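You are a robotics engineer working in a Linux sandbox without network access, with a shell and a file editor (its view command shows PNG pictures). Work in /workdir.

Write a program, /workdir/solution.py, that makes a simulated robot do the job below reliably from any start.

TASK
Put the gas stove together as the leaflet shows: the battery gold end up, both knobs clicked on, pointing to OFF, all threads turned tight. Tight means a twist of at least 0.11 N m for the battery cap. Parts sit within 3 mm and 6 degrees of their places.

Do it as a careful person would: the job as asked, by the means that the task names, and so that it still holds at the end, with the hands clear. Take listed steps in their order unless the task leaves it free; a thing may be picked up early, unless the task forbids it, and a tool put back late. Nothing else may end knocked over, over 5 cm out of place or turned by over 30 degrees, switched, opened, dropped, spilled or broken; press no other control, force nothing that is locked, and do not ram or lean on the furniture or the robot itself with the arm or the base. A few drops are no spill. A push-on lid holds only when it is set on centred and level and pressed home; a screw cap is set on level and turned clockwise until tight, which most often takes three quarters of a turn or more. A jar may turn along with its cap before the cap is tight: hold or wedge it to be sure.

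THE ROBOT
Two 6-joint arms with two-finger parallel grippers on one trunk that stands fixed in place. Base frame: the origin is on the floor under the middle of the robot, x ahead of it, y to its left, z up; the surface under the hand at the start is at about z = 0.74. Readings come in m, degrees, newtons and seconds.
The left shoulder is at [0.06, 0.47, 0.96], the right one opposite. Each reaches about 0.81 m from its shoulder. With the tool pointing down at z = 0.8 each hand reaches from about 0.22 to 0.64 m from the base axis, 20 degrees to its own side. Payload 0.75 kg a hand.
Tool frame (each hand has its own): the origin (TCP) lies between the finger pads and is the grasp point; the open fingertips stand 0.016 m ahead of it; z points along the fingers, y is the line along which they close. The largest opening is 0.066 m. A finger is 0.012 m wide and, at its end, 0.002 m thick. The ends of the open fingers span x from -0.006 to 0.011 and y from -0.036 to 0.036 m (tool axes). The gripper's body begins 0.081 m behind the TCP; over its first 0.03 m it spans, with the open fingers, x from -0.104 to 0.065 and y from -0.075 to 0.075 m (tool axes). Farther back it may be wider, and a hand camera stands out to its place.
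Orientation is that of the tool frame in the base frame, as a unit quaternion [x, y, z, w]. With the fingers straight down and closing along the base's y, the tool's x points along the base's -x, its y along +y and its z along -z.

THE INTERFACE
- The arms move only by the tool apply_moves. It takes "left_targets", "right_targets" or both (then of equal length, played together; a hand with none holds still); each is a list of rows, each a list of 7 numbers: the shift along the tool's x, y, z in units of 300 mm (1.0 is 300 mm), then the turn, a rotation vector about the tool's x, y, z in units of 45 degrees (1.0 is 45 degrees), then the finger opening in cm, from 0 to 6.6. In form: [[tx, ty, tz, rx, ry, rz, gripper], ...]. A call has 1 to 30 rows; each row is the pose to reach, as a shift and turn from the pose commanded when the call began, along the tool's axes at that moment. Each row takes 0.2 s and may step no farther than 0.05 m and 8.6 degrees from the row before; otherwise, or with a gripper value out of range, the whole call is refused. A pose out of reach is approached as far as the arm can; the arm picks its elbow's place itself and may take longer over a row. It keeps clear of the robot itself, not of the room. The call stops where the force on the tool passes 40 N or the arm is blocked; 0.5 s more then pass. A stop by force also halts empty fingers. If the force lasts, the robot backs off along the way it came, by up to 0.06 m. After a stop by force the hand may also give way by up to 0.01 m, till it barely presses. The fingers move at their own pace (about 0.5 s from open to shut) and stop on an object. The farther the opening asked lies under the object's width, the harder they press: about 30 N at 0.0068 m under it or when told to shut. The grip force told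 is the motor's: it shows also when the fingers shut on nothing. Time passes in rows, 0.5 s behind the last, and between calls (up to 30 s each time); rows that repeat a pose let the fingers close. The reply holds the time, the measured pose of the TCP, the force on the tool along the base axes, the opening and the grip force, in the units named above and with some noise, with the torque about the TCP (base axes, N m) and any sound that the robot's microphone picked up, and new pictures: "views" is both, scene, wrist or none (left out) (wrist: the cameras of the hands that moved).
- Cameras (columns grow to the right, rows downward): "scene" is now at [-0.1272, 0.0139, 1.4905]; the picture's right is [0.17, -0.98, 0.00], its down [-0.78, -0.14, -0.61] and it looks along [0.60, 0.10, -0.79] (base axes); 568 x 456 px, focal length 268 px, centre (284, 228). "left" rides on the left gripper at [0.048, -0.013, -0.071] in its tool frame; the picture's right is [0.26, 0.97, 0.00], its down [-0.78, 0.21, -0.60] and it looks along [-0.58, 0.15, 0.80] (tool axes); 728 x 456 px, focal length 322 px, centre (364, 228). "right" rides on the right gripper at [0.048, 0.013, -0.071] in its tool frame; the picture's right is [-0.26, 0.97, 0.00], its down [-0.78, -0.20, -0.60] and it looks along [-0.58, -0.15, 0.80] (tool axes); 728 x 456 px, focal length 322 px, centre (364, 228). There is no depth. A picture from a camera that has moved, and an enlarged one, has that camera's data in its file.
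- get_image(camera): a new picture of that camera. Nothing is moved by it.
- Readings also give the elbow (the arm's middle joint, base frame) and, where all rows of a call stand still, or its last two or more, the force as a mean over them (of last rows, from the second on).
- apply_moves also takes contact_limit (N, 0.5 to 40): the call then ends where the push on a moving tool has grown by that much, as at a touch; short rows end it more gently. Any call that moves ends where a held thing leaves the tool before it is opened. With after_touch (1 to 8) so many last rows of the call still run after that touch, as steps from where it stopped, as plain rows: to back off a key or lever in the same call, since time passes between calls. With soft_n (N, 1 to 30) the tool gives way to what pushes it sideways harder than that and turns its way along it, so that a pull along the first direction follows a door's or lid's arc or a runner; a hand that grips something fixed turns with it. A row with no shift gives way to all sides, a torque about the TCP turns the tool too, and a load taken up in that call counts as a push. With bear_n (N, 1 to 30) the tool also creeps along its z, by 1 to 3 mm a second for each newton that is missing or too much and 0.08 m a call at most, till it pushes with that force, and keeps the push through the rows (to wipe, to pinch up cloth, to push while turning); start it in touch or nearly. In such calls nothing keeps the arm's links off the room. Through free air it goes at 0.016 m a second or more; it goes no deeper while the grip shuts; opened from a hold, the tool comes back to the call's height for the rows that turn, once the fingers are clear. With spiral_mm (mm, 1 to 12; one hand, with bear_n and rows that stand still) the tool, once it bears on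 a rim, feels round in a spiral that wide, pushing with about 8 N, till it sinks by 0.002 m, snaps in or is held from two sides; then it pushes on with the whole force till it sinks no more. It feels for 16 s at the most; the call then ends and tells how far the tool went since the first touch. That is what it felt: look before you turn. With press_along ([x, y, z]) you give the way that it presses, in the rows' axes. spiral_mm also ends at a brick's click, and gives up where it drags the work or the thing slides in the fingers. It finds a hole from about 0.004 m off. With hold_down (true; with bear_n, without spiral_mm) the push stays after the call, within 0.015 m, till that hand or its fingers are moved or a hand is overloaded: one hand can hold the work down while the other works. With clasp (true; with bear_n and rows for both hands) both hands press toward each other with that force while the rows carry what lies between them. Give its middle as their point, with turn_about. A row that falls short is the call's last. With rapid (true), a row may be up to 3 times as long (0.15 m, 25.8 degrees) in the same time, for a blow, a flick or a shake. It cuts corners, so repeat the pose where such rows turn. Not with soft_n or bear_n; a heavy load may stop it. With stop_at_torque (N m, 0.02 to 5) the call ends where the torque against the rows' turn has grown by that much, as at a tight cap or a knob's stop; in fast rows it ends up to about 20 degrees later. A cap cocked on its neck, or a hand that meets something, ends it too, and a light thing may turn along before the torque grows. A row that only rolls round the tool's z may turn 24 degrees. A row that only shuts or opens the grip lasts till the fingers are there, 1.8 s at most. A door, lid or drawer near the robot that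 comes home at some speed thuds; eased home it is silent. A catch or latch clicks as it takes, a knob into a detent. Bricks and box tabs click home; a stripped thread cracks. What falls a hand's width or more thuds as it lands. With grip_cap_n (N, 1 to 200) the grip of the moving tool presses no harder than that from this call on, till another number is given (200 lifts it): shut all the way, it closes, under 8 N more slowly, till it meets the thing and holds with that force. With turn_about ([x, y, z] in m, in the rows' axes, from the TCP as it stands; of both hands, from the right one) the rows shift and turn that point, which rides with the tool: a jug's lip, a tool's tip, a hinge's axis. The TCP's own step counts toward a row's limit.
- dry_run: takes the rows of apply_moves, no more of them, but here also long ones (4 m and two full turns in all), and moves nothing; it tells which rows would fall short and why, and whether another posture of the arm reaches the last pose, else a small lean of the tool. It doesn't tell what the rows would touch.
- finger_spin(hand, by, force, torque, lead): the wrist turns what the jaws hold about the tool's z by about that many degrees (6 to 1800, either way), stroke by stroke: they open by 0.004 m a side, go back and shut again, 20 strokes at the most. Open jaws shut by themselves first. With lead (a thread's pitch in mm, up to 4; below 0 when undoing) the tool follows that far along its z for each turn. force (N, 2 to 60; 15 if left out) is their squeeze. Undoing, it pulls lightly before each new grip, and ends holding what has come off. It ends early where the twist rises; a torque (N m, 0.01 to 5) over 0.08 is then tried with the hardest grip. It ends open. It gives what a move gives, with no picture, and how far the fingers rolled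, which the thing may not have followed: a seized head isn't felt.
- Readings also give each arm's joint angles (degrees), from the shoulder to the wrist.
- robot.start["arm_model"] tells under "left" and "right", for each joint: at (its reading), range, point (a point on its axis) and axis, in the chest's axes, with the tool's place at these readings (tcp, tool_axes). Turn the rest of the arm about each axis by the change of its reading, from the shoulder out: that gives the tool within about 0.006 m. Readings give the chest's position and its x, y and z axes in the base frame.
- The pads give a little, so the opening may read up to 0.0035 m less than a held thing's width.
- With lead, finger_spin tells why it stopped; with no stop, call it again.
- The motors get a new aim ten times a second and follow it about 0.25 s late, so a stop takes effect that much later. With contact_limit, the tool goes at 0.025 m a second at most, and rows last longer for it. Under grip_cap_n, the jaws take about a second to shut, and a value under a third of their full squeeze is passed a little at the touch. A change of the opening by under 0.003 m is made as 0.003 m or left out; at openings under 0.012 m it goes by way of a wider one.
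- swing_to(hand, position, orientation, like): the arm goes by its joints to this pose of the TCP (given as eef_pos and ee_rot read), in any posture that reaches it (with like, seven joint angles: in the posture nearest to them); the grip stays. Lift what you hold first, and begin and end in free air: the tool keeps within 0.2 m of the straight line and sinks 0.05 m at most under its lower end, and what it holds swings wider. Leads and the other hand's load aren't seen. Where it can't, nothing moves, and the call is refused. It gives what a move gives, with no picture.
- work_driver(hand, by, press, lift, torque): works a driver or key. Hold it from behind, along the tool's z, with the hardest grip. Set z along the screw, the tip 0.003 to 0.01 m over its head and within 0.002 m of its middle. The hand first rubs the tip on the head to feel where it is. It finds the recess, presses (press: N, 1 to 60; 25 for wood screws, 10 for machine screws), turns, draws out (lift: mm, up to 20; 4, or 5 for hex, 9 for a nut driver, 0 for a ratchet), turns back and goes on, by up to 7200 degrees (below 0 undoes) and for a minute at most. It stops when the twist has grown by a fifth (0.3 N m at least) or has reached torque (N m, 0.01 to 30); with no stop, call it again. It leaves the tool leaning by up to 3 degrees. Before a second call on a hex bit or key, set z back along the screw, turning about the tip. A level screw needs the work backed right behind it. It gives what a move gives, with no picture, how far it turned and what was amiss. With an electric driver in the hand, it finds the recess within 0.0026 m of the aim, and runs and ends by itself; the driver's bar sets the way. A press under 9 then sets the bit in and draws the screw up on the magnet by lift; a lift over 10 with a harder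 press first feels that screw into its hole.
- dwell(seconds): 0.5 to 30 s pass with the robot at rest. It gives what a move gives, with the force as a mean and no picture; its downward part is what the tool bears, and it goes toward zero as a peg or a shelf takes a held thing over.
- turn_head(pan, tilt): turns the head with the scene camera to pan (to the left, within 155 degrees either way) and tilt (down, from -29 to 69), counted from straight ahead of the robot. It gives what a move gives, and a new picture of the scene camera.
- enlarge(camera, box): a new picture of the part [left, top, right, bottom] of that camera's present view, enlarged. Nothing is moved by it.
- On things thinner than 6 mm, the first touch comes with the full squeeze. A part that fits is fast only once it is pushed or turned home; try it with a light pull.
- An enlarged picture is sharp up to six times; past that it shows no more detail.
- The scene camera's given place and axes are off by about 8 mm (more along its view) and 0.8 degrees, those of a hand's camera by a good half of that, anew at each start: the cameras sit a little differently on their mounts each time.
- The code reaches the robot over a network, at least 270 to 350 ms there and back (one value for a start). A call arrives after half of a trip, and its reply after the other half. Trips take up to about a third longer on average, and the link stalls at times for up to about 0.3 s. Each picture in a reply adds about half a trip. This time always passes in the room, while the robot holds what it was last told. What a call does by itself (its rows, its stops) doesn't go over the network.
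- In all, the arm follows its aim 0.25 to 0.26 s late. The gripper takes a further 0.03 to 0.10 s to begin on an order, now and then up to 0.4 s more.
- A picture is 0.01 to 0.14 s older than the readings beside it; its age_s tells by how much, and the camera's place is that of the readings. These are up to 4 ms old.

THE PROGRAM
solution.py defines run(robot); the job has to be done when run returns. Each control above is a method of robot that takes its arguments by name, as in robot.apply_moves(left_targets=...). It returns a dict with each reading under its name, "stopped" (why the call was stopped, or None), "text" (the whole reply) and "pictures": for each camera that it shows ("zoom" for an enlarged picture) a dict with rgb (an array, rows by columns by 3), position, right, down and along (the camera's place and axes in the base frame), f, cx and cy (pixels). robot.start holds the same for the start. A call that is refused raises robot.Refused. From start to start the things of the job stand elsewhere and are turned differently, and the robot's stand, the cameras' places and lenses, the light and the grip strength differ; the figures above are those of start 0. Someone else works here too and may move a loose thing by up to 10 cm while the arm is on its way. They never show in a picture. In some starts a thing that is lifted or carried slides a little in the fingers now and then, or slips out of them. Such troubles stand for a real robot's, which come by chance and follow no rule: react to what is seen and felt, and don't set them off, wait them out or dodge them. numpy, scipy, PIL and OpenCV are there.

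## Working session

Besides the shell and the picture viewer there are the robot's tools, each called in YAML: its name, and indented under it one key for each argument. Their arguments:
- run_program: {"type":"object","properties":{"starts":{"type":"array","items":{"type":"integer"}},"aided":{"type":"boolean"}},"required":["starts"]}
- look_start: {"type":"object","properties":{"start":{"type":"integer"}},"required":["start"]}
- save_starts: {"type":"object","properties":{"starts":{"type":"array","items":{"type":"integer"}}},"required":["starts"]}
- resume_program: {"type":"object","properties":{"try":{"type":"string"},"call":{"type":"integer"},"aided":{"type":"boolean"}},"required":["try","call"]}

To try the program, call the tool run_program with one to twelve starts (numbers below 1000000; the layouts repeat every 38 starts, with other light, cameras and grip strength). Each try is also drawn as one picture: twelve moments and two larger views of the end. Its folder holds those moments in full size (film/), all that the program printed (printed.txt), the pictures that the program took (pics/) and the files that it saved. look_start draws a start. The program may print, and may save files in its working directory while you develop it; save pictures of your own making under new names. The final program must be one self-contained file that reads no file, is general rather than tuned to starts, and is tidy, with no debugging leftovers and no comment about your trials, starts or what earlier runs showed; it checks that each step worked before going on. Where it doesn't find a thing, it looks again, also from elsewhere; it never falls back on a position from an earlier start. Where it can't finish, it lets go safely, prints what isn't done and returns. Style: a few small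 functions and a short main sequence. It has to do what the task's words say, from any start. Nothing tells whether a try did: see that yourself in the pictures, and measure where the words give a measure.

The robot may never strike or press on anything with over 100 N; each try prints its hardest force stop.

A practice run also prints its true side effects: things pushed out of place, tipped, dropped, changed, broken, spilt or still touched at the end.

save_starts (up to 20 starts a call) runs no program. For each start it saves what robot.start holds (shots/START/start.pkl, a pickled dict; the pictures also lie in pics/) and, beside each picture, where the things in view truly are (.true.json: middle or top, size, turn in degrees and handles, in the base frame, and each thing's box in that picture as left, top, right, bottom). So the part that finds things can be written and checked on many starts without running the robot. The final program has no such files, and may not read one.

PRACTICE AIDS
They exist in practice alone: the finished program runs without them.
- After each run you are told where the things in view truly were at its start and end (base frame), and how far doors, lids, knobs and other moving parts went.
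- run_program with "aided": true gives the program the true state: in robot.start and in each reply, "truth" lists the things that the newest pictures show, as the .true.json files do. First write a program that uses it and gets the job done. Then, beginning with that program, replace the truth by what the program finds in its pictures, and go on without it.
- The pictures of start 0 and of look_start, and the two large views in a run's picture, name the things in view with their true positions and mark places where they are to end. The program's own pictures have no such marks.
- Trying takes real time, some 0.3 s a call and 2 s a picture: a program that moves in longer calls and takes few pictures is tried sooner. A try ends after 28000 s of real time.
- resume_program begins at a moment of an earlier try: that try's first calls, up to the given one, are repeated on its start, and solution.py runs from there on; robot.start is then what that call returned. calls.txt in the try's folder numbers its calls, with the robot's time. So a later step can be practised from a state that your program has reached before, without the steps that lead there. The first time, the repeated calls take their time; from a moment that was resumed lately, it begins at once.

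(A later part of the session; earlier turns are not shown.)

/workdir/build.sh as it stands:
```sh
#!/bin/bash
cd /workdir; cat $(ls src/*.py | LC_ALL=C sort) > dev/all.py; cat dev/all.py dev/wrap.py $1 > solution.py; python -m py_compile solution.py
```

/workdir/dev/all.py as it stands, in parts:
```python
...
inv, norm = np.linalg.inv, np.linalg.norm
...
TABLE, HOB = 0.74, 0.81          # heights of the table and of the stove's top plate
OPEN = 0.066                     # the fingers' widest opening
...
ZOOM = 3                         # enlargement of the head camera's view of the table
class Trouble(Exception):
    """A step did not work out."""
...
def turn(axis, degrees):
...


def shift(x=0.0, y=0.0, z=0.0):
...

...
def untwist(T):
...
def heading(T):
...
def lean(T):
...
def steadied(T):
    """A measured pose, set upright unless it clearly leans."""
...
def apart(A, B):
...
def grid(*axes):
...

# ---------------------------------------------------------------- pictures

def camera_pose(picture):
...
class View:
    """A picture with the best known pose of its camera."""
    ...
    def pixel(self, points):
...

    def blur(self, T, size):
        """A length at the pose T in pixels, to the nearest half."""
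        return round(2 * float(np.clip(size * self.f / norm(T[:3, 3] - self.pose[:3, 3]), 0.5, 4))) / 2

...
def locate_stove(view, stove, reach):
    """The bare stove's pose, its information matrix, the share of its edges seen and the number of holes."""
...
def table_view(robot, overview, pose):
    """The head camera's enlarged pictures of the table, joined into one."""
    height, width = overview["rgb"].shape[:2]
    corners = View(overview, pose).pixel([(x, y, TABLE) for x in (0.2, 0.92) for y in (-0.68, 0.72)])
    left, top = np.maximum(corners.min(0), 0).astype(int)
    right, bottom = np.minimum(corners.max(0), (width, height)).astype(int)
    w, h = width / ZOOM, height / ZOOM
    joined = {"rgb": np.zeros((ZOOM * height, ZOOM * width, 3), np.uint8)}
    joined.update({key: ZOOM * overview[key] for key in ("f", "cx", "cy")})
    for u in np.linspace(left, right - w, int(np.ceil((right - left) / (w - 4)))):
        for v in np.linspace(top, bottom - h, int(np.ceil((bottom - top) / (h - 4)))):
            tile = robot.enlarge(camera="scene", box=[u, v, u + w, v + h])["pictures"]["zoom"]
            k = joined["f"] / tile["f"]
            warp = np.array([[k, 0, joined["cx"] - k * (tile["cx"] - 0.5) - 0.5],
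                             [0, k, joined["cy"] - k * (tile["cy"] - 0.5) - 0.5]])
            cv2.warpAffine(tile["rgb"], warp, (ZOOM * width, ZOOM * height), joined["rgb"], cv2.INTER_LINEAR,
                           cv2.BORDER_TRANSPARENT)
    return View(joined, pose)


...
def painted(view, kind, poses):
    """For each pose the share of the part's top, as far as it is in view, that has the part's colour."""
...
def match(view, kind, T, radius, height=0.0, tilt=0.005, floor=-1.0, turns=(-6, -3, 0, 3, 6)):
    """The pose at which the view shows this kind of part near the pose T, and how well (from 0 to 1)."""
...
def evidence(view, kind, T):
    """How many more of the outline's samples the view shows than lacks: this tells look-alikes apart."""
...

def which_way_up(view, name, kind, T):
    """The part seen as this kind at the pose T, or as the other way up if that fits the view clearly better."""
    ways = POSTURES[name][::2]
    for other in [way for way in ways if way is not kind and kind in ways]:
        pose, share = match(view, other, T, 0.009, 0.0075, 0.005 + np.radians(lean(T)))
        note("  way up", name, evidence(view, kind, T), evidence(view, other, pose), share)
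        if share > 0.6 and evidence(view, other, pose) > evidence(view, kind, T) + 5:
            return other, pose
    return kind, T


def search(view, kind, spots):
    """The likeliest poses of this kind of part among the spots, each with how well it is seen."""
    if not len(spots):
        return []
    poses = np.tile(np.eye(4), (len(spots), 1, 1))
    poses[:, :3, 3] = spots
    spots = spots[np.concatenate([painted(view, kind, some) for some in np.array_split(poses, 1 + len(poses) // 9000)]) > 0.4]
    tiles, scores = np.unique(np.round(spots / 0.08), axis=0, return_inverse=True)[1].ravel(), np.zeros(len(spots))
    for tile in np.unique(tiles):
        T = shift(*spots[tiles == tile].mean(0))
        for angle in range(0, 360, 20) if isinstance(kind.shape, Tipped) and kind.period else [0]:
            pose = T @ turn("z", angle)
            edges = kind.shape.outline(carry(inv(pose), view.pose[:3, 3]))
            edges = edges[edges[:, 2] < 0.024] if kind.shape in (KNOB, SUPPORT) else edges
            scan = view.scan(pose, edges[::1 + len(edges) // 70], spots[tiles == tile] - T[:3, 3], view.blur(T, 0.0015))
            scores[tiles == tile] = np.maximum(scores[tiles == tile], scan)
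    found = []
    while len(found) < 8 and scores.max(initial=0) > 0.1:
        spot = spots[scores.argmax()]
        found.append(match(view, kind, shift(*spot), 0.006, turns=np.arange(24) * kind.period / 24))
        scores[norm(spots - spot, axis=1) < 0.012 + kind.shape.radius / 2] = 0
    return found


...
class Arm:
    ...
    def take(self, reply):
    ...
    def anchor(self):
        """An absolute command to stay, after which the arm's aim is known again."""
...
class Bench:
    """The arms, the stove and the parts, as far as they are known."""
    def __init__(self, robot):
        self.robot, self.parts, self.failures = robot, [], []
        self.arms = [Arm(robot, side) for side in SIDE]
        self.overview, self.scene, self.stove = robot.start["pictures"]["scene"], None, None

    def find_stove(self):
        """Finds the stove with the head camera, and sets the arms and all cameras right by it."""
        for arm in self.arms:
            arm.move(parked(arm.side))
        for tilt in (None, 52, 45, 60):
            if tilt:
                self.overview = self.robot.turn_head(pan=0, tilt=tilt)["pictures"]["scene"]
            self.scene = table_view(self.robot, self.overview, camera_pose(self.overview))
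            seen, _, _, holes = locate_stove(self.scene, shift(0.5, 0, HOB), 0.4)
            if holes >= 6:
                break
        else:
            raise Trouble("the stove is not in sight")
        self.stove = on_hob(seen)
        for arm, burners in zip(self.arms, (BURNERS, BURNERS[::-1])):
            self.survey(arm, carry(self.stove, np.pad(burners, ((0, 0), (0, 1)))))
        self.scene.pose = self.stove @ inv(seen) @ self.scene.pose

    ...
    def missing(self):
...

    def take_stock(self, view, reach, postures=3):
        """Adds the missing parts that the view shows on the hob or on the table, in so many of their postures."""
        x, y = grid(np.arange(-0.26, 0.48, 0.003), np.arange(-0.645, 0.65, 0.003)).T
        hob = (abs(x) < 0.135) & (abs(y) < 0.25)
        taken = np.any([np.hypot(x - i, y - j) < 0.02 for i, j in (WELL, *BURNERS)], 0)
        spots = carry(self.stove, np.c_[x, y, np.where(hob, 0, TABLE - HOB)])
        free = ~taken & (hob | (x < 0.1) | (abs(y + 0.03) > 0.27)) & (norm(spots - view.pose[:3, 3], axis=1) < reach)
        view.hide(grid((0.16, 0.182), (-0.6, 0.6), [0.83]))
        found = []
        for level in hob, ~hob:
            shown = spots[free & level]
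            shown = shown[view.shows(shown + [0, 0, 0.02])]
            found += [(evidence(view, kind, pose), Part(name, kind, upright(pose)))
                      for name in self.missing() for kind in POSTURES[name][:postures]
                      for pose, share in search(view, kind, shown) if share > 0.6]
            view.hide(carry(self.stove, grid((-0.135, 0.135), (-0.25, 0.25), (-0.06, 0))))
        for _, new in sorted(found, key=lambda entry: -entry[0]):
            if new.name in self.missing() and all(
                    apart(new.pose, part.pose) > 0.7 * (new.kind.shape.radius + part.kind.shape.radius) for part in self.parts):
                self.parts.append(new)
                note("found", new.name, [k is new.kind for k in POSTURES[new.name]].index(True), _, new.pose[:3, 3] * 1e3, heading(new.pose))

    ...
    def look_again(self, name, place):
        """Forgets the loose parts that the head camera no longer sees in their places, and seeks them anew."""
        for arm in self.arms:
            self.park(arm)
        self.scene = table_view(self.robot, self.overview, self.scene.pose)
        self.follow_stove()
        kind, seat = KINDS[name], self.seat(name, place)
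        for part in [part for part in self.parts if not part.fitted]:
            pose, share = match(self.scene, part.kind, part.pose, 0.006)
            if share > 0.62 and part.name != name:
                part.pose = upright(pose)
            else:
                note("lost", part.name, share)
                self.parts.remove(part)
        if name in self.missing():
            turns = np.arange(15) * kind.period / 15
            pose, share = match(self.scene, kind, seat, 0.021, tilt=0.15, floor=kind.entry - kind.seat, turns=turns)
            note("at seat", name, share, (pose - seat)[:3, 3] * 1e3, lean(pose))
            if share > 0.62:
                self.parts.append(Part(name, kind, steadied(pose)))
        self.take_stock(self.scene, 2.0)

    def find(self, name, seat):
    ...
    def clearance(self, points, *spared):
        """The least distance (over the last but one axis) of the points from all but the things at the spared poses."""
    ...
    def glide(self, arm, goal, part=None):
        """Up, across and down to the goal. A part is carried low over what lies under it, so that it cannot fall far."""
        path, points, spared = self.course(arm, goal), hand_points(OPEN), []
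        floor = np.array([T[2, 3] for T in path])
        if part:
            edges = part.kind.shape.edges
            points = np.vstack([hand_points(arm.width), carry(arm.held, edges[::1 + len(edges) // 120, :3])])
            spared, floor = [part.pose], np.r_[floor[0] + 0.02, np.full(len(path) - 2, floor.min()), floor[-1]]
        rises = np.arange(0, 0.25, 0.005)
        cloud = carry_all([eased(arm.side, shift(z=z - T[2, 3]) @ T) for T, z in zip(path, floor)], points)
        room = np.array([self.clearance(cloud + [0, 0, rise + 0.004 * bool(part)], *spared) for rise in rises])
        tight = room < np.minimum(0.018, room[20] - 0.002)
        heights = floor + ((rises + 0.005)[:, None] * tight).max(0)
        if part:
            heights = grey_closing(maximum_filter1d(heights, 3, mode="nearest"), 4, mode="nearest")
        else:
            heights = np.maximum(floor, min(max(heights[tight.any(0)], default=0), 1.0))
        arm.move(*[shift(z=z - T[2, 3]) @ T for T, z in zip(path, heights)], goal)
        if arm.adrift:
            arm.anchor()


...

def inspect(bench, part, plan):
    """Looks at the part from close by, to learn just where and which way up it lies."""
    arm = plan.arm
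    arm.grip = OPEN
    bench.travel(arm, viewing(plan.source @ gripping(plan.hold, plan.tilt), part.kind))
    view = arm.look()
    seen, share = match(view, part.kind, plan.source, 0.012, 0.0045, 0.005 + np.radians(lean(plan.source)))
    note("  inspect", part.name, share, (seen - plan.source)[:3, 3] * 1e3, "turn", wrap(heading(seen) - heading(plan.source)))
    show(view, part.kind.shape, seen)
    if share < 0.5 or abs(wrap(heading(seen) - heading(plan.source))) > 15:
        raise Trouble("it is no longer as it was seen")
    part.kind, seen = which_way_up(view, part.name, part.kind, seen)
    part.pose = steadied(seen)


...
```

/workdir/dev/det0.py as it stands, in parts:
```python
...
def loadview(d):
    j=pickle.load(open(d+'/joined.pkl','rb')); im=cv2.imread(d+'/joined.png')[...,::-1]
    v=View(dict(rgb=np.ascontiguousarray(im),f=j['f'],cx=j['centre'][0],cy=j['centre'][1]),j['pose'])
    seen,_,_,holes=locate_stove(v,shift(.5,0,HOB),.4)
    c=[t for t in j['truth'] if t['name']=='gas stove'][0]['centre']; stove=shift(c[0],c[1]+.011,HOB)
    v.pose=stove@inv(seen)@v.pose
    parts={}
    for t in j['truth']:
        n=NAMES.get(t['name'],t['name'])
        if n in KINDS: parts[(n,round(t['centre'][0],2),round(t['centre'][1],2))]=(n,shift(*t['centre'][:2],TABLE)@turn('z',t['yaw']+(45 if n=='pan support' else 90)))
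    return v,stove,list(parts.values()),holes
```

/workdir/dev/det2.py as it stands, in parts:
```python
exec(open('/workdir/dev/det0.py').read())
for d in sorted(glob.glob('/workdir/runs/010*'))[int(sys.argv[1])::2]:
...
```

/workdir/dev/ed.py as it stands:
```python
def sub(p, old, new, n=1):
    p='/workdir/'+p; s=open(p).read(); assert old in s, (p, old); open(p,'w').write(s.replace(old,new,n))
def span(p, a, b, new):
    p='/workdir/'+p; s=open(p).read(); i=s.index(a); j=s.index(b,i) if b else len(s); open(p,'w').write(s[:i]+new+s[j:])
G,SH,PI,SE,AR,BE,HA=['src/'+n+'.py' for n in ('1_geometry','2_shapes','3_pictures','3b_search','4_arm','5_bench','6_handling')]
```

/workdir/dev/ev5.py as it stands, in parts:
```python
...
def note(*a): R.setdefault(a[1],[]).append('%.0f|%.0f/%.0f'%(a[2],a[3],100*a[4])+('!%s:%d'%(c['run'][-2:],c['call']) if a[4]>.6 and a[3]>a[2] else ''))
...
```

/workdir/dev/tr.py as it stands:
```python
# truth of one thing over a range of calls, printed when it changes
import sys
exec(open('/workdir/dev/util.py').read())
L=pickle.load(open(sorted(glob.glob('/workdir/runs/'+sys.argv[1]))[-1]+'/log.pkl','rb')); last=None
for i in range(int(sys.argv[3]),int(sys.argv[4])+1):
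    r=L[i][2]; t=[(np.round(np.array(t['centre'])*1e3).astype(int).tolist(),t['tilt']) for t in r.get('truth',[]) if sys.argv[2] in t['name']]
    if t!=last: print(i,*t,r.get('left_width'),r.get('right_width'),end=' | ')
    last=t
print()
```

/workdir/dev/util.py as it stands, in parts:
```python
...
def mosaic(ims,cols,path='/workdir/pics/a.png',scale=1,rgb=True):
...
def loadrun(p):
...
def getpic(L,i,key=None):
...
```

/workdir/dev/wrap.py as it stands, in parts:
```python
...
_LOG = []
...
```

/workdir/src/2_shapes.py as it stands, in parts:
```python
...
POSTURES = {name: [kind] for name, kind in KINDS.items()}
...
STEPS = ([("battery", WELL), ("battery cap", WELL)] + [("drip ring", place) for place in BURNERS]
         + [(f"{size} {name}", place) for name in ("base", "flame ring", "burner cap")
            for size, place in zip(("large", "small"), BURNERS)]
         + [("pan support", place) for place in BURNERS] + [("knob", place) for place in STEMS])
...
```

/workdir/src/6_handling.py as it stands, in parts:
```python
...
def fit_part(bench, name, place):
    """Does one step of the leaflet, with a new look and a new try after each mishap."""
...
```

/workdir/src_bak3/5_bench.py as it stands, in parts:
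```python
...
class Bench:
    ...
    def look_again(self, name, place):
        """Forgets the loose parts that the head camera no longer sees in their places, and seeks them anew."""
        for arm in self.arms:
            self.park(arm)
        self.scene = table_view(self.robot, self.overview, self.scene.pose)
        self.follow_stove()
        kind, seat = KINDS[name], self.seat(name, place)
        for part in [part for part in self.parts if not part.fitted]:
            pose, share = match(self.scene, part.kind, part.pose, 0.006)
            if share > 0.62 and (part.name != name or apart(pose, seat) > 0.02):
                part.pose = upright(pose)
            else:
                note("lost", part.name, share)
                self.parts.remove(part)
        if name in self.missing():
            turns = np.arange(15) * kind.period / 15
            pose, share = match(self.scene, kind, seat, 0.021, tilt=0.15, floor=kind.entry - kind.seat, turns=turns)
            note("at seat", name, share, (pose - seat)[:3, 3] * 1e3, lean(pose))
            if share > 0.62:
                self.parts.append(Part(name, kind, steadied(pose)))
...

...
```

```bash
cd /workdir && for s in 1 2; do echo == $s; cat runs/013_start$s/printed.txt | tail -5; grep -v -E "settle|hob|stove moved|gripped|seat|^\[[0-9]\]" runs/013_start$s/notes.txt | awk -F'[][]' '$2>=62' | sed 's/array//g; s/  */ /g' | cut -c1-150; done
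```

```text
== 1
[64] held 0.75 [-0.2 -0.35 -0.6 ] [ 0.14 0.65 -0. ]
[66] put [-0.45 0.33 -0.34] [-4.4 -7.6 4.5]
[70] TRUE [(([ 428., -130., 832.]), 90, -136.0)]
[70] put at [ 428.41 -131.76 810. ] 134.73
[78] lost large burner cap 1.0
[78] found large burner cap 1 28.03 [ 429.91 -129.92 809.99] 133.63
[78] TIP large burner cap inf None
[78] TROUBLE tipping no tip plan
[88] lost large burner cap 1.0
[88] found large burner cap 1 28.55 [ 429.9 -129.91 809.99] 133.51
[88] plan large burner cap right relay 4.0 (180, 0, 0) 30 [ 429.9 -129.91 809.99] 134 [ 429.9 -129.91 809.99] -47 [1, 0]
[90] inspect large burner cap 1.0 [-1.15 0.14 0.57] turn 0.74
[99] held 0.97 [0.43 0.2 0.28] [-0.22 -0.43 -0. ]
[102] put [0.37 1.07 0.35] [-5.1 -6.8 4.2]
[106] TRUE [(([ 427., -127., 818.]), 0, 60.0)]
[106] RESULT large burner cap
[106] TRUE [(([ 427., -127., 818.]), 0, 60.0)]
[106] TIP small burner cap 2.25 30
[110] inspect small burner cap 1.0 [ 0.42 0.28 -1.16] turn 0.0
[110] way up small burner cap 20.94 0.8 0.86
[118] held 0.64 [ 0.01 0.06 -0.47] [-0.03 0.07 -0. ]
[121] put [ 0.04 -0.69 -1.04] [-4.5 2.1 3.5]
[125] TRUE [(([483., 226., 828.]), 90, -180.0)]
[125] put at [489.93 227.96 810. ] 89.73
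[132] lost small burner cap 0.83
[132] found small burner cap 1 19.0 [575.53 47.26 810. ] 170.11
[132] TIP small burner cap inf None
[132] TROUBLE tipping no tip plan
[142] lost small burner cap 0.87
[142] found small burner cap 1 15.36 [488.18 227.47 810. ] 90.69
[142] plan small burner cap left relay 3.7 (180, 0, 0) 30 [488.18 227.47 810. ] 91 [429.93 228.27 810. ] -123 [1, 0]
[144] inspect small burner cap 1.0 [-0.23 -0.62 -0.23] turn -1.05
[153] held 1.0 [ 0.14 -0.06 -0.41] [-0.25 -1.03 -0. ]
[155] put [-0.12 -0.45 -0.14] [0.6 1.3 4.2]
[159] TRUE [(([425., 230., 818.]), 0, 15.0)]
[159] RESULT small burner cap
[159] TRUE [(([425., 230., 818.]), 0, 15.0)]
[159] TIP battery 3.91 30
[161] inspect battery 0.96 [ 0.32 -0.02 -0.77] turn 0.0
[172] held 0.98 [-0.02 0.03 0.26] [-0.01 -0.24 0. ]
[174] put [-1.19 -1.04 0.47] [-1.6 3.6 1.8]
[178] TRUE [(([497., -15., 823.]), 90, -90.0)]
[178] put at [488.79 -12.01 810. ] 179.73
[186] lost battery 0.99
[186] found battery 1 57.2 [486.63 -17.32 810. ] 179.72
[186] plan battery right relay 2.4 (180, 0, 0) 30 [486.63 -17.32 810. ] 180 [428.53 -71.78 810. ] -28 [1, 0]
[188] inspect battery 0.98 [-0.72 -0.22 -0.36] turn 0.0876
[196] held 1.0 [-0.59 -0.36 -0.11] [-0.75 0. 0. ]
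[199] put [ 0.12 -0.82 0.16] [-3.7 -5.9 4.5]
[203] TRUE [(([425., -71., 835.]), 0, 126.0)]
[203] RESULT battery
[203] TRUE [(([425., -71., 835.]), 0, 126.0)]
[203] TIP battery cap 2.39 30
[207] inspect battery cap 0.82 [-0.36 -0.2 -0.2 ] turn 0.0
[207] way up battery cap 28.89 4.37 0.84
[215] held 0.79 [ 0.38 -0.3 -3.09] [ 0.01 -1.06 -0. ]
[217] put [-0.05 -1.63 -0.95] [-4. 5.5 3.9]
[221] TRUE [(([428., 168., 830.]), 90, -45.0)]
[221] put at [429.64 168.22 810. ] -135.26
[229] lost battery cap 0.97
[229] found battery cap 1 22.45 [435.79 169.15 810. ] 43.68
[229] TIP battery cap 4.62 30
[231] inspect battery cap 0.68 [ 0.01 -0.28 -0.08] turn 3.05
[240] held 0.86 [-0.09 0.37 -0.38] [-0.23 0.62 -0. ]
[243] put [ 1.18 -0.13 -0.35] [-8.3 2.8 3.6]
[247] TRUE [(([487., 230., 822.]), 0, -65.0)]
[247] put at [489.95 227.97 810. ] 60.62
[254] lost battery cap 1.0
[254] found battery cap 0 33.96 [491.62 228.25 810. ] 0.0
[254] RESULT battery cap
[254] TRUE [(([487., 230., 822.]), 0, -65.0)]
[254] TIP large base 2.48 30
[256] inspect large base 0.8 [-1.12 0.01 -0.02] turn -0.0
[256] way up large base 55.36 5.02 0.66
[266] held 0.75 [ 0.15 -0.19 0.79] [0.14 0.3 0. ]
[269] put [-0.18 0.2 0.06] [-3.8 -8.9 1.9]
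[273] TRUE [(([430., 53., 838.]), 90, 90.0)]
[273] put at [429.1 48.27 810. ] 179.72
[281] lost large base 0.79
[281] found large base 1 54.17 [428.59 50.61 809.99] 179.88
[281] TIP large base inf None
[281] TROUBLE tipping no tip plan
[291] lost large base 0.78
[291] found large base 1 53.3 [428.59 50.62 809.99] 179.97
[291] plan large base left relay 3.0 (180, 0, 0) 42 [428.59 50.62 809.99] 180 [429.69 168.27 810. ] 51 [1, 0]
[293] inspect large base 0.74 [ 0.53 0.42 -0.56] turn -0.0494
[302] held 0.85 [ 0.57 -0.09 -0.37] [ 0.36 0.01 -0. ]
[304] put [0.33 0.22 0.16] [-1.6 2.1 2.8]
[308] TRUE [(([426., 170., 822.]), 0, -39.0)]
[308] RESULT large base
[308] TRUE [(([426., 170., 822.]), 0, -39.0)]
[308] TIP small base 3.28 38
[310] inspect small base 0.87 [-0.01 0.26 -0.83] turn -0.0
[310] way up small base 57.18 16.39 0.8
[320] held 0.84 [ 0.36 0.04 -0.05] [-0.02 0.01 0. ]
[323] put [ 0.65 -0.5 -0.39] [-0.8 -1.9 3.5]
[327] TRUE [(([432., 47., 832.]), 90, 89.0)]
[327] put at [429.1 48.27 810. ] 179.72
[335] lost small base 0.81
[335] found small base 1 50.17 [430.12 44.8 809.98] 179.68
[335] TIP small base inf None
[335] TROUBLE tipping no tip plan
[345] lost small base 0.84
[345] found small base 1 52.78 [430.08 44.83 809.99] 179.59
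[345] plan small base left relay 3.1 (180, 0, 0) 48 [430.08 44.83 809.99] 180 [401.25 498.39 740. ] -160 [1, 0]
[347] inspect small base 0.77 [ 0.48 -0.03 -0.7 ] turn -0.35
[355] held 0.81 [ 0.18 -0.35 0.06] [-0.38 -0.71 -0. ]
[358] put [-0.96 0.02 0.32] [-4.1 0.2 5.9]
[362] TRUE [(([394., 500., 752.]), 0, 146.0)]
[362] RESULT small base
[362] TRUE [(([394., 500., 752.]), 0, 146.0)]
== 2
[65] held 0.76 [-0.32 0.27 -0.41] [-0.15 -0.05 0. ]
[68] put [ 0.61 -1.02 0.46] [-2.1 7.9 2.9]
[72] TRUE [(([430., -56., 832.]), 90, -89.0)]
[72] put at [423.21 -48.49 810. ] -179.62
[80] lost small base 0.76
[80] found small base 1 39.79 [422.64 -54.95 809.99] -179.14
[80] TIP small base inf None
[80] TROUBLE tipping no tip plan
[90] lost small base 0.75
[90] found small base 1 40.24 [422.68 -55. 810.01] -179.15
[90] plan small base right relay 1.9 (180, 0, 0) 30 [422.68 -55. 810.01] -179 [ 424.27 -228.54 810. ] 124 [1, 0]
[92] inspect small base 0.77 [0.47 0.78 0.16] turn 0.29
[100] held 0.71 [ 0.79 0.64 -0.11] [ 0.35 -0.37 -0. ]
[103] put [ 0.44 -0.23 1.32] [-5.3 -1.8 3.9]
[107] TRUE [(([ 427., -230., 822.]), 0, 141.0)]
[107] RESULT small base
[107] TRUE [(([ 427., -230., 822.]), 0, 141.0)]
[107] TIP large flame ring 2.59 30
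[109] inspect large flame ring 0.92 [-2.2 0.69 -0.05] turn 0.0
[109] way up large flame ring 53.51 -9.0 0.77
[117] held 0.89 [0.48 0.27 1.03] [-0.22 0.05 0. ]
[120] put [-0.22 1.43 0.85] [-3.9 -4.6 2.4]
[124] TRUE [(([527., 8., 819.]), 0, -118.0)]
[124] put at [482.66 11.86 810. ] -179.62
[132] lost large flame ring 0.42
[132] lost small base 0.0385
[132] found large flame ring 0 58.03 [525.15 10.25 809.99] 0.0
[132] found small base 0 34.1 [ 454.91 -190.11 810.01] 0.0
[132] TIP large flame ring inf None
[132] TROUBLE tipping no tip plan
[142] lost large flame ring 0.94
[142] found large flame ring 0 57.79 [525.1 10.35 809.97] -0.0
[142] RESULT large flame ring
[142] TRUE [(([527., 8., 819.]), 0, -118.0)]
[142] TIP small flame ring 2.99 30
[144] inspect small flame ring 0.92 [-1.06 -0.33 0.96] turn 0.0
[144] way up small flame ring 51.26 -8.37 0.73
[154] held 0.94 [-0.28 0.43 -0.06] [-0.29 -0.19 0. ]
[157] put [-0.43 -1.31 0.09] [-2.8 6.3 3.5]
[161] TRUE [(([425., -45., 837.]), 90, -90.0)]
[161] put at [423.06 -48.52 810. ] -179.61
[169] lost small flame ring 0.94
[169] found small flame ring 1 55.28 [419.91 -43.5 809.99] -179.15
[169] TIP small flame ring inf None
[169] TROUBLE tipping no tip plan
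[179] lost small flame ring 0.95
[179] found small flame ring 1 56.5 [419.84 -43.55 809.99] -179.23
[179] plan small flame ring right relay 4.6 (180, 0, 0) 48 [419.84 -43.55 809.99] -179 [ 396.27 -498.75 740. ] 160 [1, 0]
[181] inspect small flame ring 0.9 [ 0.89 0.36 -0.83] turn -0.65
[190] held 0.95 [ 0.13 0.42 -0.25] [-0.08 -0.01 0. ]
[193] put [ 1.03 -0.25 1.83] [-6.2 -0.6 8.3]
[197] TRUE [(([ 399., -501., 749.]), 0, -146.0)]
[197] RESULT small flame ring
[197] TRUE [(([ 399., -501., 749.]), 0, -146.0)]
[197] TIP large burner cap 3.8 38
[199] inspect large burner cap 0.95 [-1.1 1.65 0.89] turn -0.0
[199] way up large burner cap 26.21 2.55 0.97
[209] held 0.94 [-1.06 -0.35 0.27] [ 0.14 0.92 -0. ]
[212] put [0.76 1.09 0.85] [0.1 1.5 1.6]
[216] TRUE [(([428., -62., 832.]), 90, 91.0)]
[216] put at [423.09 -48.54 810. ] -179.6
[224] lost large burner cap 1.0
[224] found large burner cap 1 26.52 [422.91 -60.35 810.01] -178.82
[224] TIP large burner cap inf None
[224] TROUBLE tipping no tip plan
[234] lost large burner cap 1.0
[234] found large burner cap 1 27.18 [422.97 -60.37 810.01] -179.13
[234] plan large burner cap right relay 4.4 (180, 0, 0) 30 [422.97 -60.37 810.01] -179 [422.97 -60.37 810.01] -27 [1, 0]
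[236] inspect large burner cap 1.0 [ 0.14 -0.13 0.36] turn 0.2
[246] held 0.97 [0.17 0.43 0.25] [ 0.01 -0.66 0. ]
[249] put [ 0.37 -0.73 0.68] [-3.5 -8.3 4.1]
[253] TRUE [(([425., -63., 818.]), 0, -150.0)]
[253] RESULT large burner cap
[253] TRUE [(([425., -63., 818.]), 0, -150.0)]
[253] TIP small burner cap 3.0 30
[257] inspect small burner cap 0.83 [-1.51 0.89 1.35] turn -0.0
[257] way up small burner cap 18.54 -3.23 0.69
[267] held 0.6 [-0.21 0.26 -0.5 ] [-0.1 -0. -0. ]
[269] put [ 0.24 -1.2 1.11] [-3.1 6.4 5.7]
[273] TRUE [(([424., 136., 828.]), 90, -46.0)]
[273] put at [421.88 131.51 810. ] -134.62
[281] lost small burner cap 0.85
[281] found small burner cap 1 16.6 [418.74 135.16 809.99] -134.55
[281] TIP small burner cap inf None
[281] TROUBLE tipping no tip plan
[291] lost small burner cap 0.82
[291] found small burner cap 1 17.34 [418.84 135.09 809.99] -134.47
[291] plan small burner cap left relay 4.0 (180, 0, 0) 30 [418.84 135.09 809.99] -134 [418.84 135.09 809.99] 47 [1, 0]
[293] inspect small burner cap 1.0 [-1.23 -0.73 0.76] turn -1.04
[301] held 0.96 [ 0.59 -0.22 0.41] [ 0.14 -0.38 0. ]
[303] put [0.03 0.13 0.71] [-0.4 -1.1 4.8]
[307] TRUE [(([421., 134., 818.]), 0, -150.0)]
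[307] RESULT small burner cap
[307] TRUE [(([421., 134., 818.]), 0, -150.0)]
[307] TIP battery 5.62 45
[311] inspect battery 1.0 [1.62 0.86 0.01] turn 0.0
[320] held 0.95 [ 0.44 -0.4 -0.94] [ 0.12 -0.4 -0. ]
[323] put [-1.21 0.27 0.47] [-5.1 -4.2 5.1]
[327] TRUE [(([ 498., -107., 823.]), 90, 90.0)]
[327] put at [ 483.46 -108.11 810. ] -179.61
[335] lost battery 0.98
[335] found battery 1 59.04 [ 481.73 -105.26 810.01] -179.5
[335] plan battery right relay 2.1 (180, 0, 0) 30 [ 481.73 -105.26 810.01] -180 [ 484.29 -228.09 810. ] 120 [1, 0]
[337] inspect battery 1.0 [ 0.43 0.09 -0.08] turn -0.0285
[344] held 0.94 [-0.24 -0.24 0.34] [-1.24 0.02 -0. ]
[347] put [0.14 0.22 0.26] [-5.8 -1.9 2.9]
[351] TRUE [(([ 486., -231., 835.]), 0, 88.0)]
[351] RESULT battery
[351] TRUE [(([ 486., -231., 835.]), 0, 88.0)]
```

```bash
cd /workdir && for s in 3 5; do echo == $s; cat runs/013_start$s/printed.txt | tail -5; grep -E "TRUE|TROUBLE|found|STOP|RESULT" runs/013_start$s/notes.txt | grep -v "no tip plan" | awk -F'[][]' '$2>=62' | sed 's/array//g; s/  */ /g; s/[][()]//g' | uniq -f1 | cut -c1-110; done
```

```text
== 3
64 found large burner cap 0 25.81 280.94 -98.1 740.  0.0
64 RESULT large burner cap
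64 TRUE 284., -97., 748., 0, 121.0
74 found small burner cap 0 16.25 227.82 277.41 740.  0.0
74 RESULT small burner cap
74 TRUE 231., 279., 748., 0, 57.0
95 TRUE 386., 107., 823., 90, 135.0
103 found battery 1 39.91 372.25 95.04 810.  -135.44
121 TRUE 374., -79., 835., 0, -103.0
121 RESULT battery
121 TRUE 374., -79., 835., 0, -103.0
133 found battery cap 0 28.55 277.91 -17.14 740.  -0.0
133 RESULT battery cap
133 TRUE 281., -16., 752., 0, -121.0
150 TRUE 440., 37., 838., 90, 90.0
158 found large base 1 56.54 430.51 34.79 809.97 179.9
158 found battery 1 35.52 425.44 -36.91 809.99 34.94
168 found large base 1 54.47 430.39 34.78 810.01 179.91
187 TRUE 440., 281., 838., 90, 90.0
204 TRUE 378., 280., 822., 0, -139.0
204 RESULT large base
204 TRUE 378., 280., 822., 0, -139.0
207 TROUBLE tipping it is no longer as it was seen
220 found small base 0 34.38 231.18 418.85 740.  0.0
220 RESULT small base
220 TRUE 234., 421., 752., 0, 114.0
== 5
73 TRUE 381., 102., 832., 90, 135.0
78 found small base 1 25.13  662.67 -206.96 740.  -103.1
85 found small base 1 25.38  663.31 -207.1 740.  -103.29
85 TROUBLE no hand can get at it
92 found small base 1 25.44  663.35 -207.1 740.  -103.21
92 TRUE 381., 102., 832., 90, 135.0
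92 TROUBLE no hand can get at it
99 found small base 1 26.6  661.48 -206.7 740.  -103.18
99 TRUE 381., 102., 832., 90, 135.0
99 TROUBLE no hand can get at it
106 found small base 1 26.02  663.33 -207.08 740.  -103.2
106 TRUE 381., 102., 832., 90, 135.0
106 TROUBLE no hand can get at it
113 found small base 1 24.0  662.73 -206.97 740.  -103.12
113 TRUE 381., 102., 832., 90, 135.0
113 TROUBLE no hand can get at it
120 found small base 1 25.84  663.26 -207.08 740.  -103.23
120 TRUE 381., 102., 832., 90, 135.0
120 RESULT small base
120 TRUE 381., 102., 832., 90, 135.0
138 TRUE  402., -120., 819., 0, -119.0
143 found large flame ring 0 62.54  398.24 -122.97 809.99 0.0
150 found large flame ring 0 64.04  398.25 -123.02 809.98 0.0
150 RESULT large flame ring
150 TRUE  402., -120., 819., 0, -119.0
168 TRUE 380., 96., 837., 90, 137.0
173 found small flame ring 1 7.58 374.52 91.97 809.99 -132.78
190 TRUE 433., -18., 819., 180, 79.0
194 found small flame ring 2 56.22 428.87 -20.53 810.  0.0
203 STOPPED stopped in row 6 left hand: the held thing left the tool; the commanded pose is now the measured o
203 TROUBLE stopped in row 6 left hand: the held thing left the tool; the commanded pose is now the measured o
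211 found small flame ring 2 59.61 424.61 -20.6 809.99 -0.0
211 TRUE 429., -18., 819., 180, 86.0
234 TRUE 380., 288., 837., 90, 90.0
253 TRUE 375., 279., 819., 0, 149.0
253 RESULT small flame ring
253 TRUE 375., 279., 819., 0, 149.0
261 found large burner cap 0 27.12  278.51 -120.67 740.  0.0
261 RESULT large burner cap
261 TRUE  283., -119., 748., 0, -176.0
280 TRUE 379., -20., 828., 90, -92.0
285 found small burner cap 1 21.54 372.1 -22.09 810.01 179.29
292 found small burner cap 1 22.21 372.15 -22.04 810.  178.77
312 TRUE 375., 100., 818., 0, 84.0
312 RESULT small burner cap
312 TRUE 375., 100., 818., 0, 84.0
333 TRUE 389., -18., 823., 90, -89.0
338 found battery 1 53.32 371.06 -20.32 809.99 -179.4
358 TRUE 436., 279., 835., 0, -9.0
358 RESULT battery
358 TRUE 436., 279., 835., 0, -9.0
```

```bash
cd /workdir && export OMP_NUM_THREADS=1 && python dev/tr.py 013_start3 "igniter battery" 115 165; awk -F'[][]' '$2>=133 && $2<=150' runs/013_start3/notes.txt | grep -v -E "settle|TRUE" | cut -c1-140; cat > dev/hv.py <<'E'
# the joined head view after the look that ends at a call
exec(open('/workdir/dev/det0.py').read())
def headview(L,i):
    j=i
    while L[j][0]!='enlarge': j-=1
    k=j
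    while L[k-1][0]=='enlarge': k-=1
    class R:
        n=k-1
        def enlarge(s,**kw): s.n+=1; return {'pictures':{'zoom':getpic(L,min(s.n,j))}}
    o=getpic(L,0,'scene')
    def tv(first,last):
        v=dict(rgb=np.zeros((ZOOM*456,ZOOM*568,3),'u1'),**{a:ZOOM*o[a] for a in ('f','cx','cy')})
        for n in range(first,last+1):
            t=getpic(L,n); q=v['f']/t['f']
            if q>.9: cv2.warpAffine(t['rgb'],np.array([[q,0,v['cx']-q*(t['cx']-.5)-.5],[0,q,v['cy']-q*(t['cy']-.5)-.5]]),(ZOOM*568,ZOOM*456),v['rgb'],cv2.INTER_LINEAR,cv2.BORDER_TRANSPARENT)
        return View(v,camera_pose(o))
    a=[n for n in range(40) if L[n][0]=='enlarge']; v0=tv(a[0],a[-1])
    seen=locate_stove(v0,shift(.5,0,HOB),.4)[0]
    c=[t for t in L[0][2]['truth'] if t['name']=='gas stove'][0]['centre']; stove=shift(c[0],c[1]+.011,HOB)
    v=tv(k,j); v.pose=stove@inv(seen)@v.pose
    return v,stove
def patch(v,p,half=60,z=3):
    u,w=v.pixel(p); return cv2.warpAffine((255*(v.rgb/255.)**.8).astype('u1'),np.array([[z,0,z*(half-u)],[0,z,z*(half-w)]]),(2*half*z,2*half*z),flags=cv2.INTER_CUBIC)
E
cat > /tmp/t.py <<'E'
exec(open('/workdir/dev/hv.py').read())
L=loadrun('013_start5'); ims=[]
for i,p in ((78,(.381,.102,.83)),(78,(.663,-.207,.76)),(173,(.38,.096,.83))):
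    v,st=headview(L,i); ims.append(patch(v,p))
L=loadrun('013_start1')
for i,p in ((229,(.428,.168,.83)),(132,(.575,.047,.83)),(132,(.483,.226,.83))):
    v,st=headview(L,i); ims.append(patch(v,p))
mosaic(ims,3)
E
python /tmp/t.py
```

```text
115 ([372, -80, 846], 1) None None | 116 ([374, -79, 839], 1) 0.0658 0.0247 | 117 ([374, -79, 835], 0) 0.0658 0.0247 | 142 ([417, -43, 823], 90) 0.0658 0.0572 | 
[133] stove moved [ 0.  0. -0.] -0.0029
[133] lost battery cap 1.0
[133] at seat battery cap 0.0 [-19.44  -0.95  -0.02] 4.19
[133] found battery cap 0 28.55 [277.91 -17.14 740.  ] -0.0
[133] RESULT battery cap
[133] TIP large base 2.6 30
[135]   inspect large base 0.89 [ 0.12 -2.77  0.08] turn -0.0
[135]   way up large base 72.58 13.57 0.73
[141]   gripped 0.0575 [1.02 1.22 0.13]
[143]   held 0.64 [ 0.12  0.21 -1.9 ] [-0.16 -0.47  0.  ]
[143]   seat [-0.66  0.11 -0.05]
[146]   put [-0.08 -0.2   0.4 ] [-1.7 -5.3  1.6]
[150]   put at [431.68  38.08 810.  ] 179.95
```

View /workdir/pics/a.png

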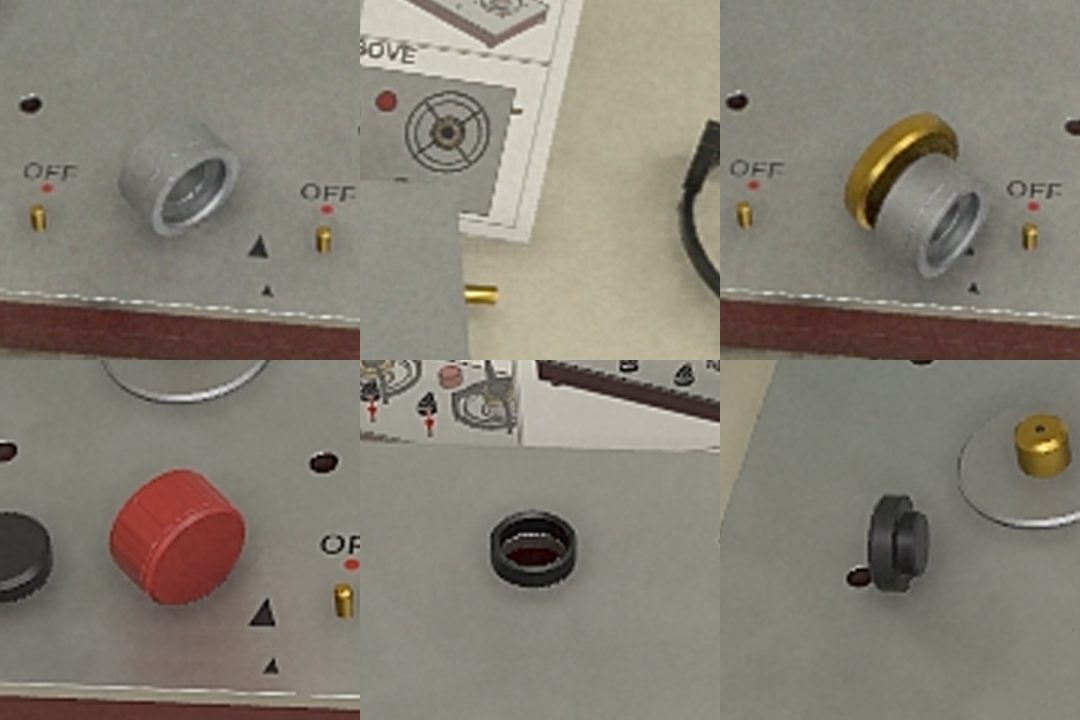

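```bash
cd /workdir && export OMP_NUM_THREADS=1 && cat > /tmp/e.py <<'E'
exec(open('/workdir/dev/ed.py').read())
sub(BE,'''        tight = room < np.minimum(0.018, room[20] - 0.002)
''','''        aloft = self.clearance(cloud + np.maximum(HOB + 0.09 - cloud[..., 2:].min(1, keepdims=True), 0) * [0, 0, 1], *spared)
        tight = room < np.minimum(0.018, aloft - 0.002)
''')
span(SE,'def which_way_up','def search(','''def which_way_up(view, name, kind, T):
    """The part as seen at the pose T, or turned end for end if that fits the view clearly better."""
    ways = POSTURES[name]
    if len(ways) == 3:
        other = ways[2 - ways.index(kind)]
        flipped = T @ kind.shape.frame @ shift(z=ways[0].shape.height) @ turn("x", 180) @ inv(other.shape.frame)
        pose, share = match(view, other, flipped, 0.009, 0.0075, 0.005 + np.radians(lean(T)))
        note("  way up", name, evidence(view, kind, T), evidence(view, other, pose), share)
        if share > 0.6 and evidence(view, other, pose) > evidence(view, kind, T) + 5:
            return other, pose
    return kind, T


''')
sub(HA,'''    """Looks at the part from close by, to learn just where and which way up it lies."""''','''    """Looks at the part from close by to learn just how it lies; tells whether that is the way round expected."""''')
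sub(HA,'''    part.kind, seen = which_way_up(view, part.name, part.kind, seen)
    part.pose = steadied(seen)
''','''    part.kind, pose = which_way_up(view, part.name, part.kind, seen)
    part.pose = steadied(pose)
    return pose is seen
''')
sub(HA,'''    inspect(bench, part, plan)
    if part.kind is not kind:
        return
''','''    if not inspect(bench, part, plan):
        return
''')
E
python /tmp/e.py; ./build.sh; cat > /tmp/t.py <<'E'
exec(open('/workdir/dev/hv.py').read())
L=loadrun('013_start5'); v,st=headview(L,78); v0,_=headview(L,max(n for n in range(40) if L[n][0]=='enlarge'))
k=POSTURES['small base'][1]
sp=grid(np.arange(.34,.42,.003),np.arange(.06,.14,.003),[HOB])
print(painted(v,k,[shift(.375,.097,HOB)]))
for T,s in search(v,k,sp): print(T[:3,3]*1e3,heading(T),s,evidence(v,k,T))
T,s=match(v,k,shift(.378,.099,HOB)@turn('z',-135),.006); print(T[:3,3]*1e3,heading(T),s,evidence(v,k,T))
d=abs(v.tone-v0.tone).max(2); print(np.percentile(d[d>0],[50,90,99]))
u,w=np.int32(v.pixel((.38,.1,.83)))
mosaic([np.uint8(np.clip(d*200,0,255))[w-330:w+200,u-560:u+560]],1)
E
python /tmp/t.py
```

```text
[1.]
[384.15 105.57 810.  ] 45.59619902172393 0.5784183370655981 -1.3238906860351562
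[368.32  68.93 810.01] 108.12457675179618 0.14210358312574484 -44.65063762664795
[341.54 132.77 810.01] -90.13826512577926 0.21476073265075685 -45.77806854248047
[347.01  96.09 810.  ] 74.92154132633195 0.22955049548232764 -33.00739002227783
[406.4  114.93 810.  ] -30.588084973911464 0.17077998111122533 -36.18771934509277
[343.47  71.92 810.  ] -31.825449087600305 0.22917449885401234 -32.56212043762207
[362.82 139.06 809.99] 44.94421400551271 0.17988151416443943 -36.65444374084473
[408.36  78.9  810.  ] 100.17690225096251 0.10712257138005009 -42.43076229095459
[376.64  98.1  810.  ] -134.59503757316105 0.6237879057188291 18.32061004638672
[0.12 0.37 8.38]
```

View /workdir/pics/a.png

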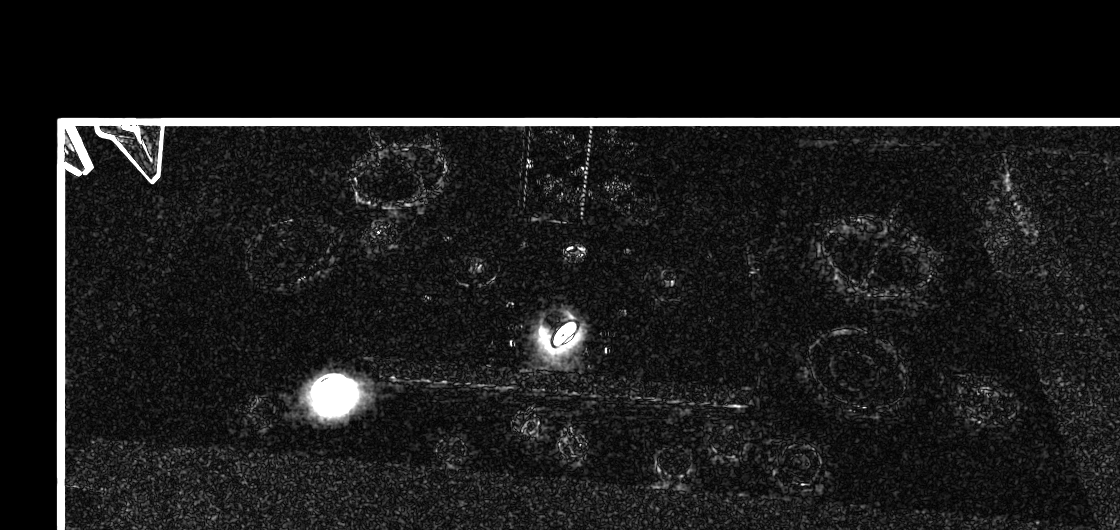

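```bash
cd /workdir && export OMP_NUM_THREADS=1 && cat > /tmp/e.py <<'E'
exec(open('/workdir/dev/ed.py').read())
sub(PI,'''    def blur(self, T, size):''','''    def hide_unchanged(self, before):
        changed = cv2.GaussianBlur(abs(self.tone - before.tone).max(2), (0, 0), 2) > 0.9
        self.clear &= cv2.dilate(np.uint8(changed), np.ones((27, 27), np.uint8))
        self.slopes = {}

    def blur(self, T, size):''')
sub(PI,'corners = View(overview, pose).pixel','corners = View(overview, camera_pose(overview)).pixel')
sub(BE,'self.overview, self.scene, self.stove = robot.start["pictures"]["scene"], None, None','self.overview, self.first_scene, self.scene, self.stove = robot.start["pictures"]["scene"], None, None, None')
sub(BE,'self.scene = table_view(self.robot, self.overview, camera_pose(self.overview))','self.scene = self.first_scene = table_view(self.robot, self.overview, camera_pose(self.overview))')
sub(BE,'if share > 0.62 and part.name != name:','if share > 0.62 and (part.name != name or apart(pose, seat) > 0.02):')
sub(BE,'''        self.take_stock(self.scene, 2.0)
''','''        self.scene.hide_unchanged(self.first_scene)
        self.take_stock(self.scene, 2.0, least=0.45)
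''')
sub(BE,'postures=3):','postures=3, least=0.6):')
sub(BE,'if share > 0.6]','if share > least]')
E
python /tmp/e.py
cat > dev/mode_drop.py <<'E'

def _truth(name):
    tr = [t for t in _LOG[-1][2].get('truth', []) if t['name'].split()[-1] == name.split()[-1] and t['name'].split()[0] in (name.split()[0], 'igniter', 'stove')]
    return [(np.array(t['centre']) * 1e3, t['tilt'], t['yaw']) for t in tr]
_glide, _state = Bench.glide, dict(left=0)
def _dropping(self, arm, goal, part=None):
    if part is None or not _state['left']: return _glide(self, arm, goal, part)
    _state['left'] -= 1
    def send(aims, **kw):
        del arm.send
        k = _rng.randint(1, len(aims)); first = max(k - 20, 0)
        if first: arm.send(aims[:first])
        rows = []
        for j, aim in enumerate((aims + aims[-1:] * 3)[first:k + 3], first):
            s = untwist(inv(arm.aim) @ aim)
            rows.append([*map(float, s[:3] / 0.3), *map(float, np.degrees(s[3:]) / 45), 100 * (arm.grip if j < k - 1 else min(arm.grip + .025, OPEN))])
        arm.take(self.robot.apply_moves(**{arm.side + "_targets": rows}))
        arm.anchor(); arm.take(self.robot.dwell(seconds=1.5))
        note('DROP', part.name, k, len(aims), aims[k][:3, 3] * 1e3, _truth(part.name))
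        raise Trouble('dropped')
    arm.send = send
    _glide(self, arm, goal, part)
Bench.glide = _dropping
def _run(robot):
    global _rng
    _rng = np.random.RandomState(int(abs(robot.start['left_eef_pos'][0] * 1e7 + robot.start['right_eef_pos'][1] * 1e4)))
    bench = Bench(robot); bench.find_stove(); bench.take_stock(bench.scene, 2.0, 1)
    bad = []
    for name, place in STEPS:
        if place in bad and name != 'pan support': continue
        _state['left'] = _rng.rand() < _P.get(name, 0.75)
        try: fit_part(bench, name, place); note('FITTED', name)
        except Trouble as t:
            note('FAILED', name, _truth(name)); bad.append(place)
            bench.missing = lambda gone=name, m=bench.missing: [n for n in m() if n != gone]
_P = {}
_find = Bench.find
def _find2(self, name, seat):
    if name in self.missing() and _state.get('swept') == name and not [p for p in self.parts if p.name == name and not p.fitted]: raise Trouble('nowhere')
    if name in self.missing(): _state['swept'] = name
    return _find(self, name, seat)
Bench.find = _find2
E
sed -i 's/for _ in range(12):\n        try/XX/' src/6_handling.py; ./build.sh dev/mode_drop.py
```

```text
(no output)
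```

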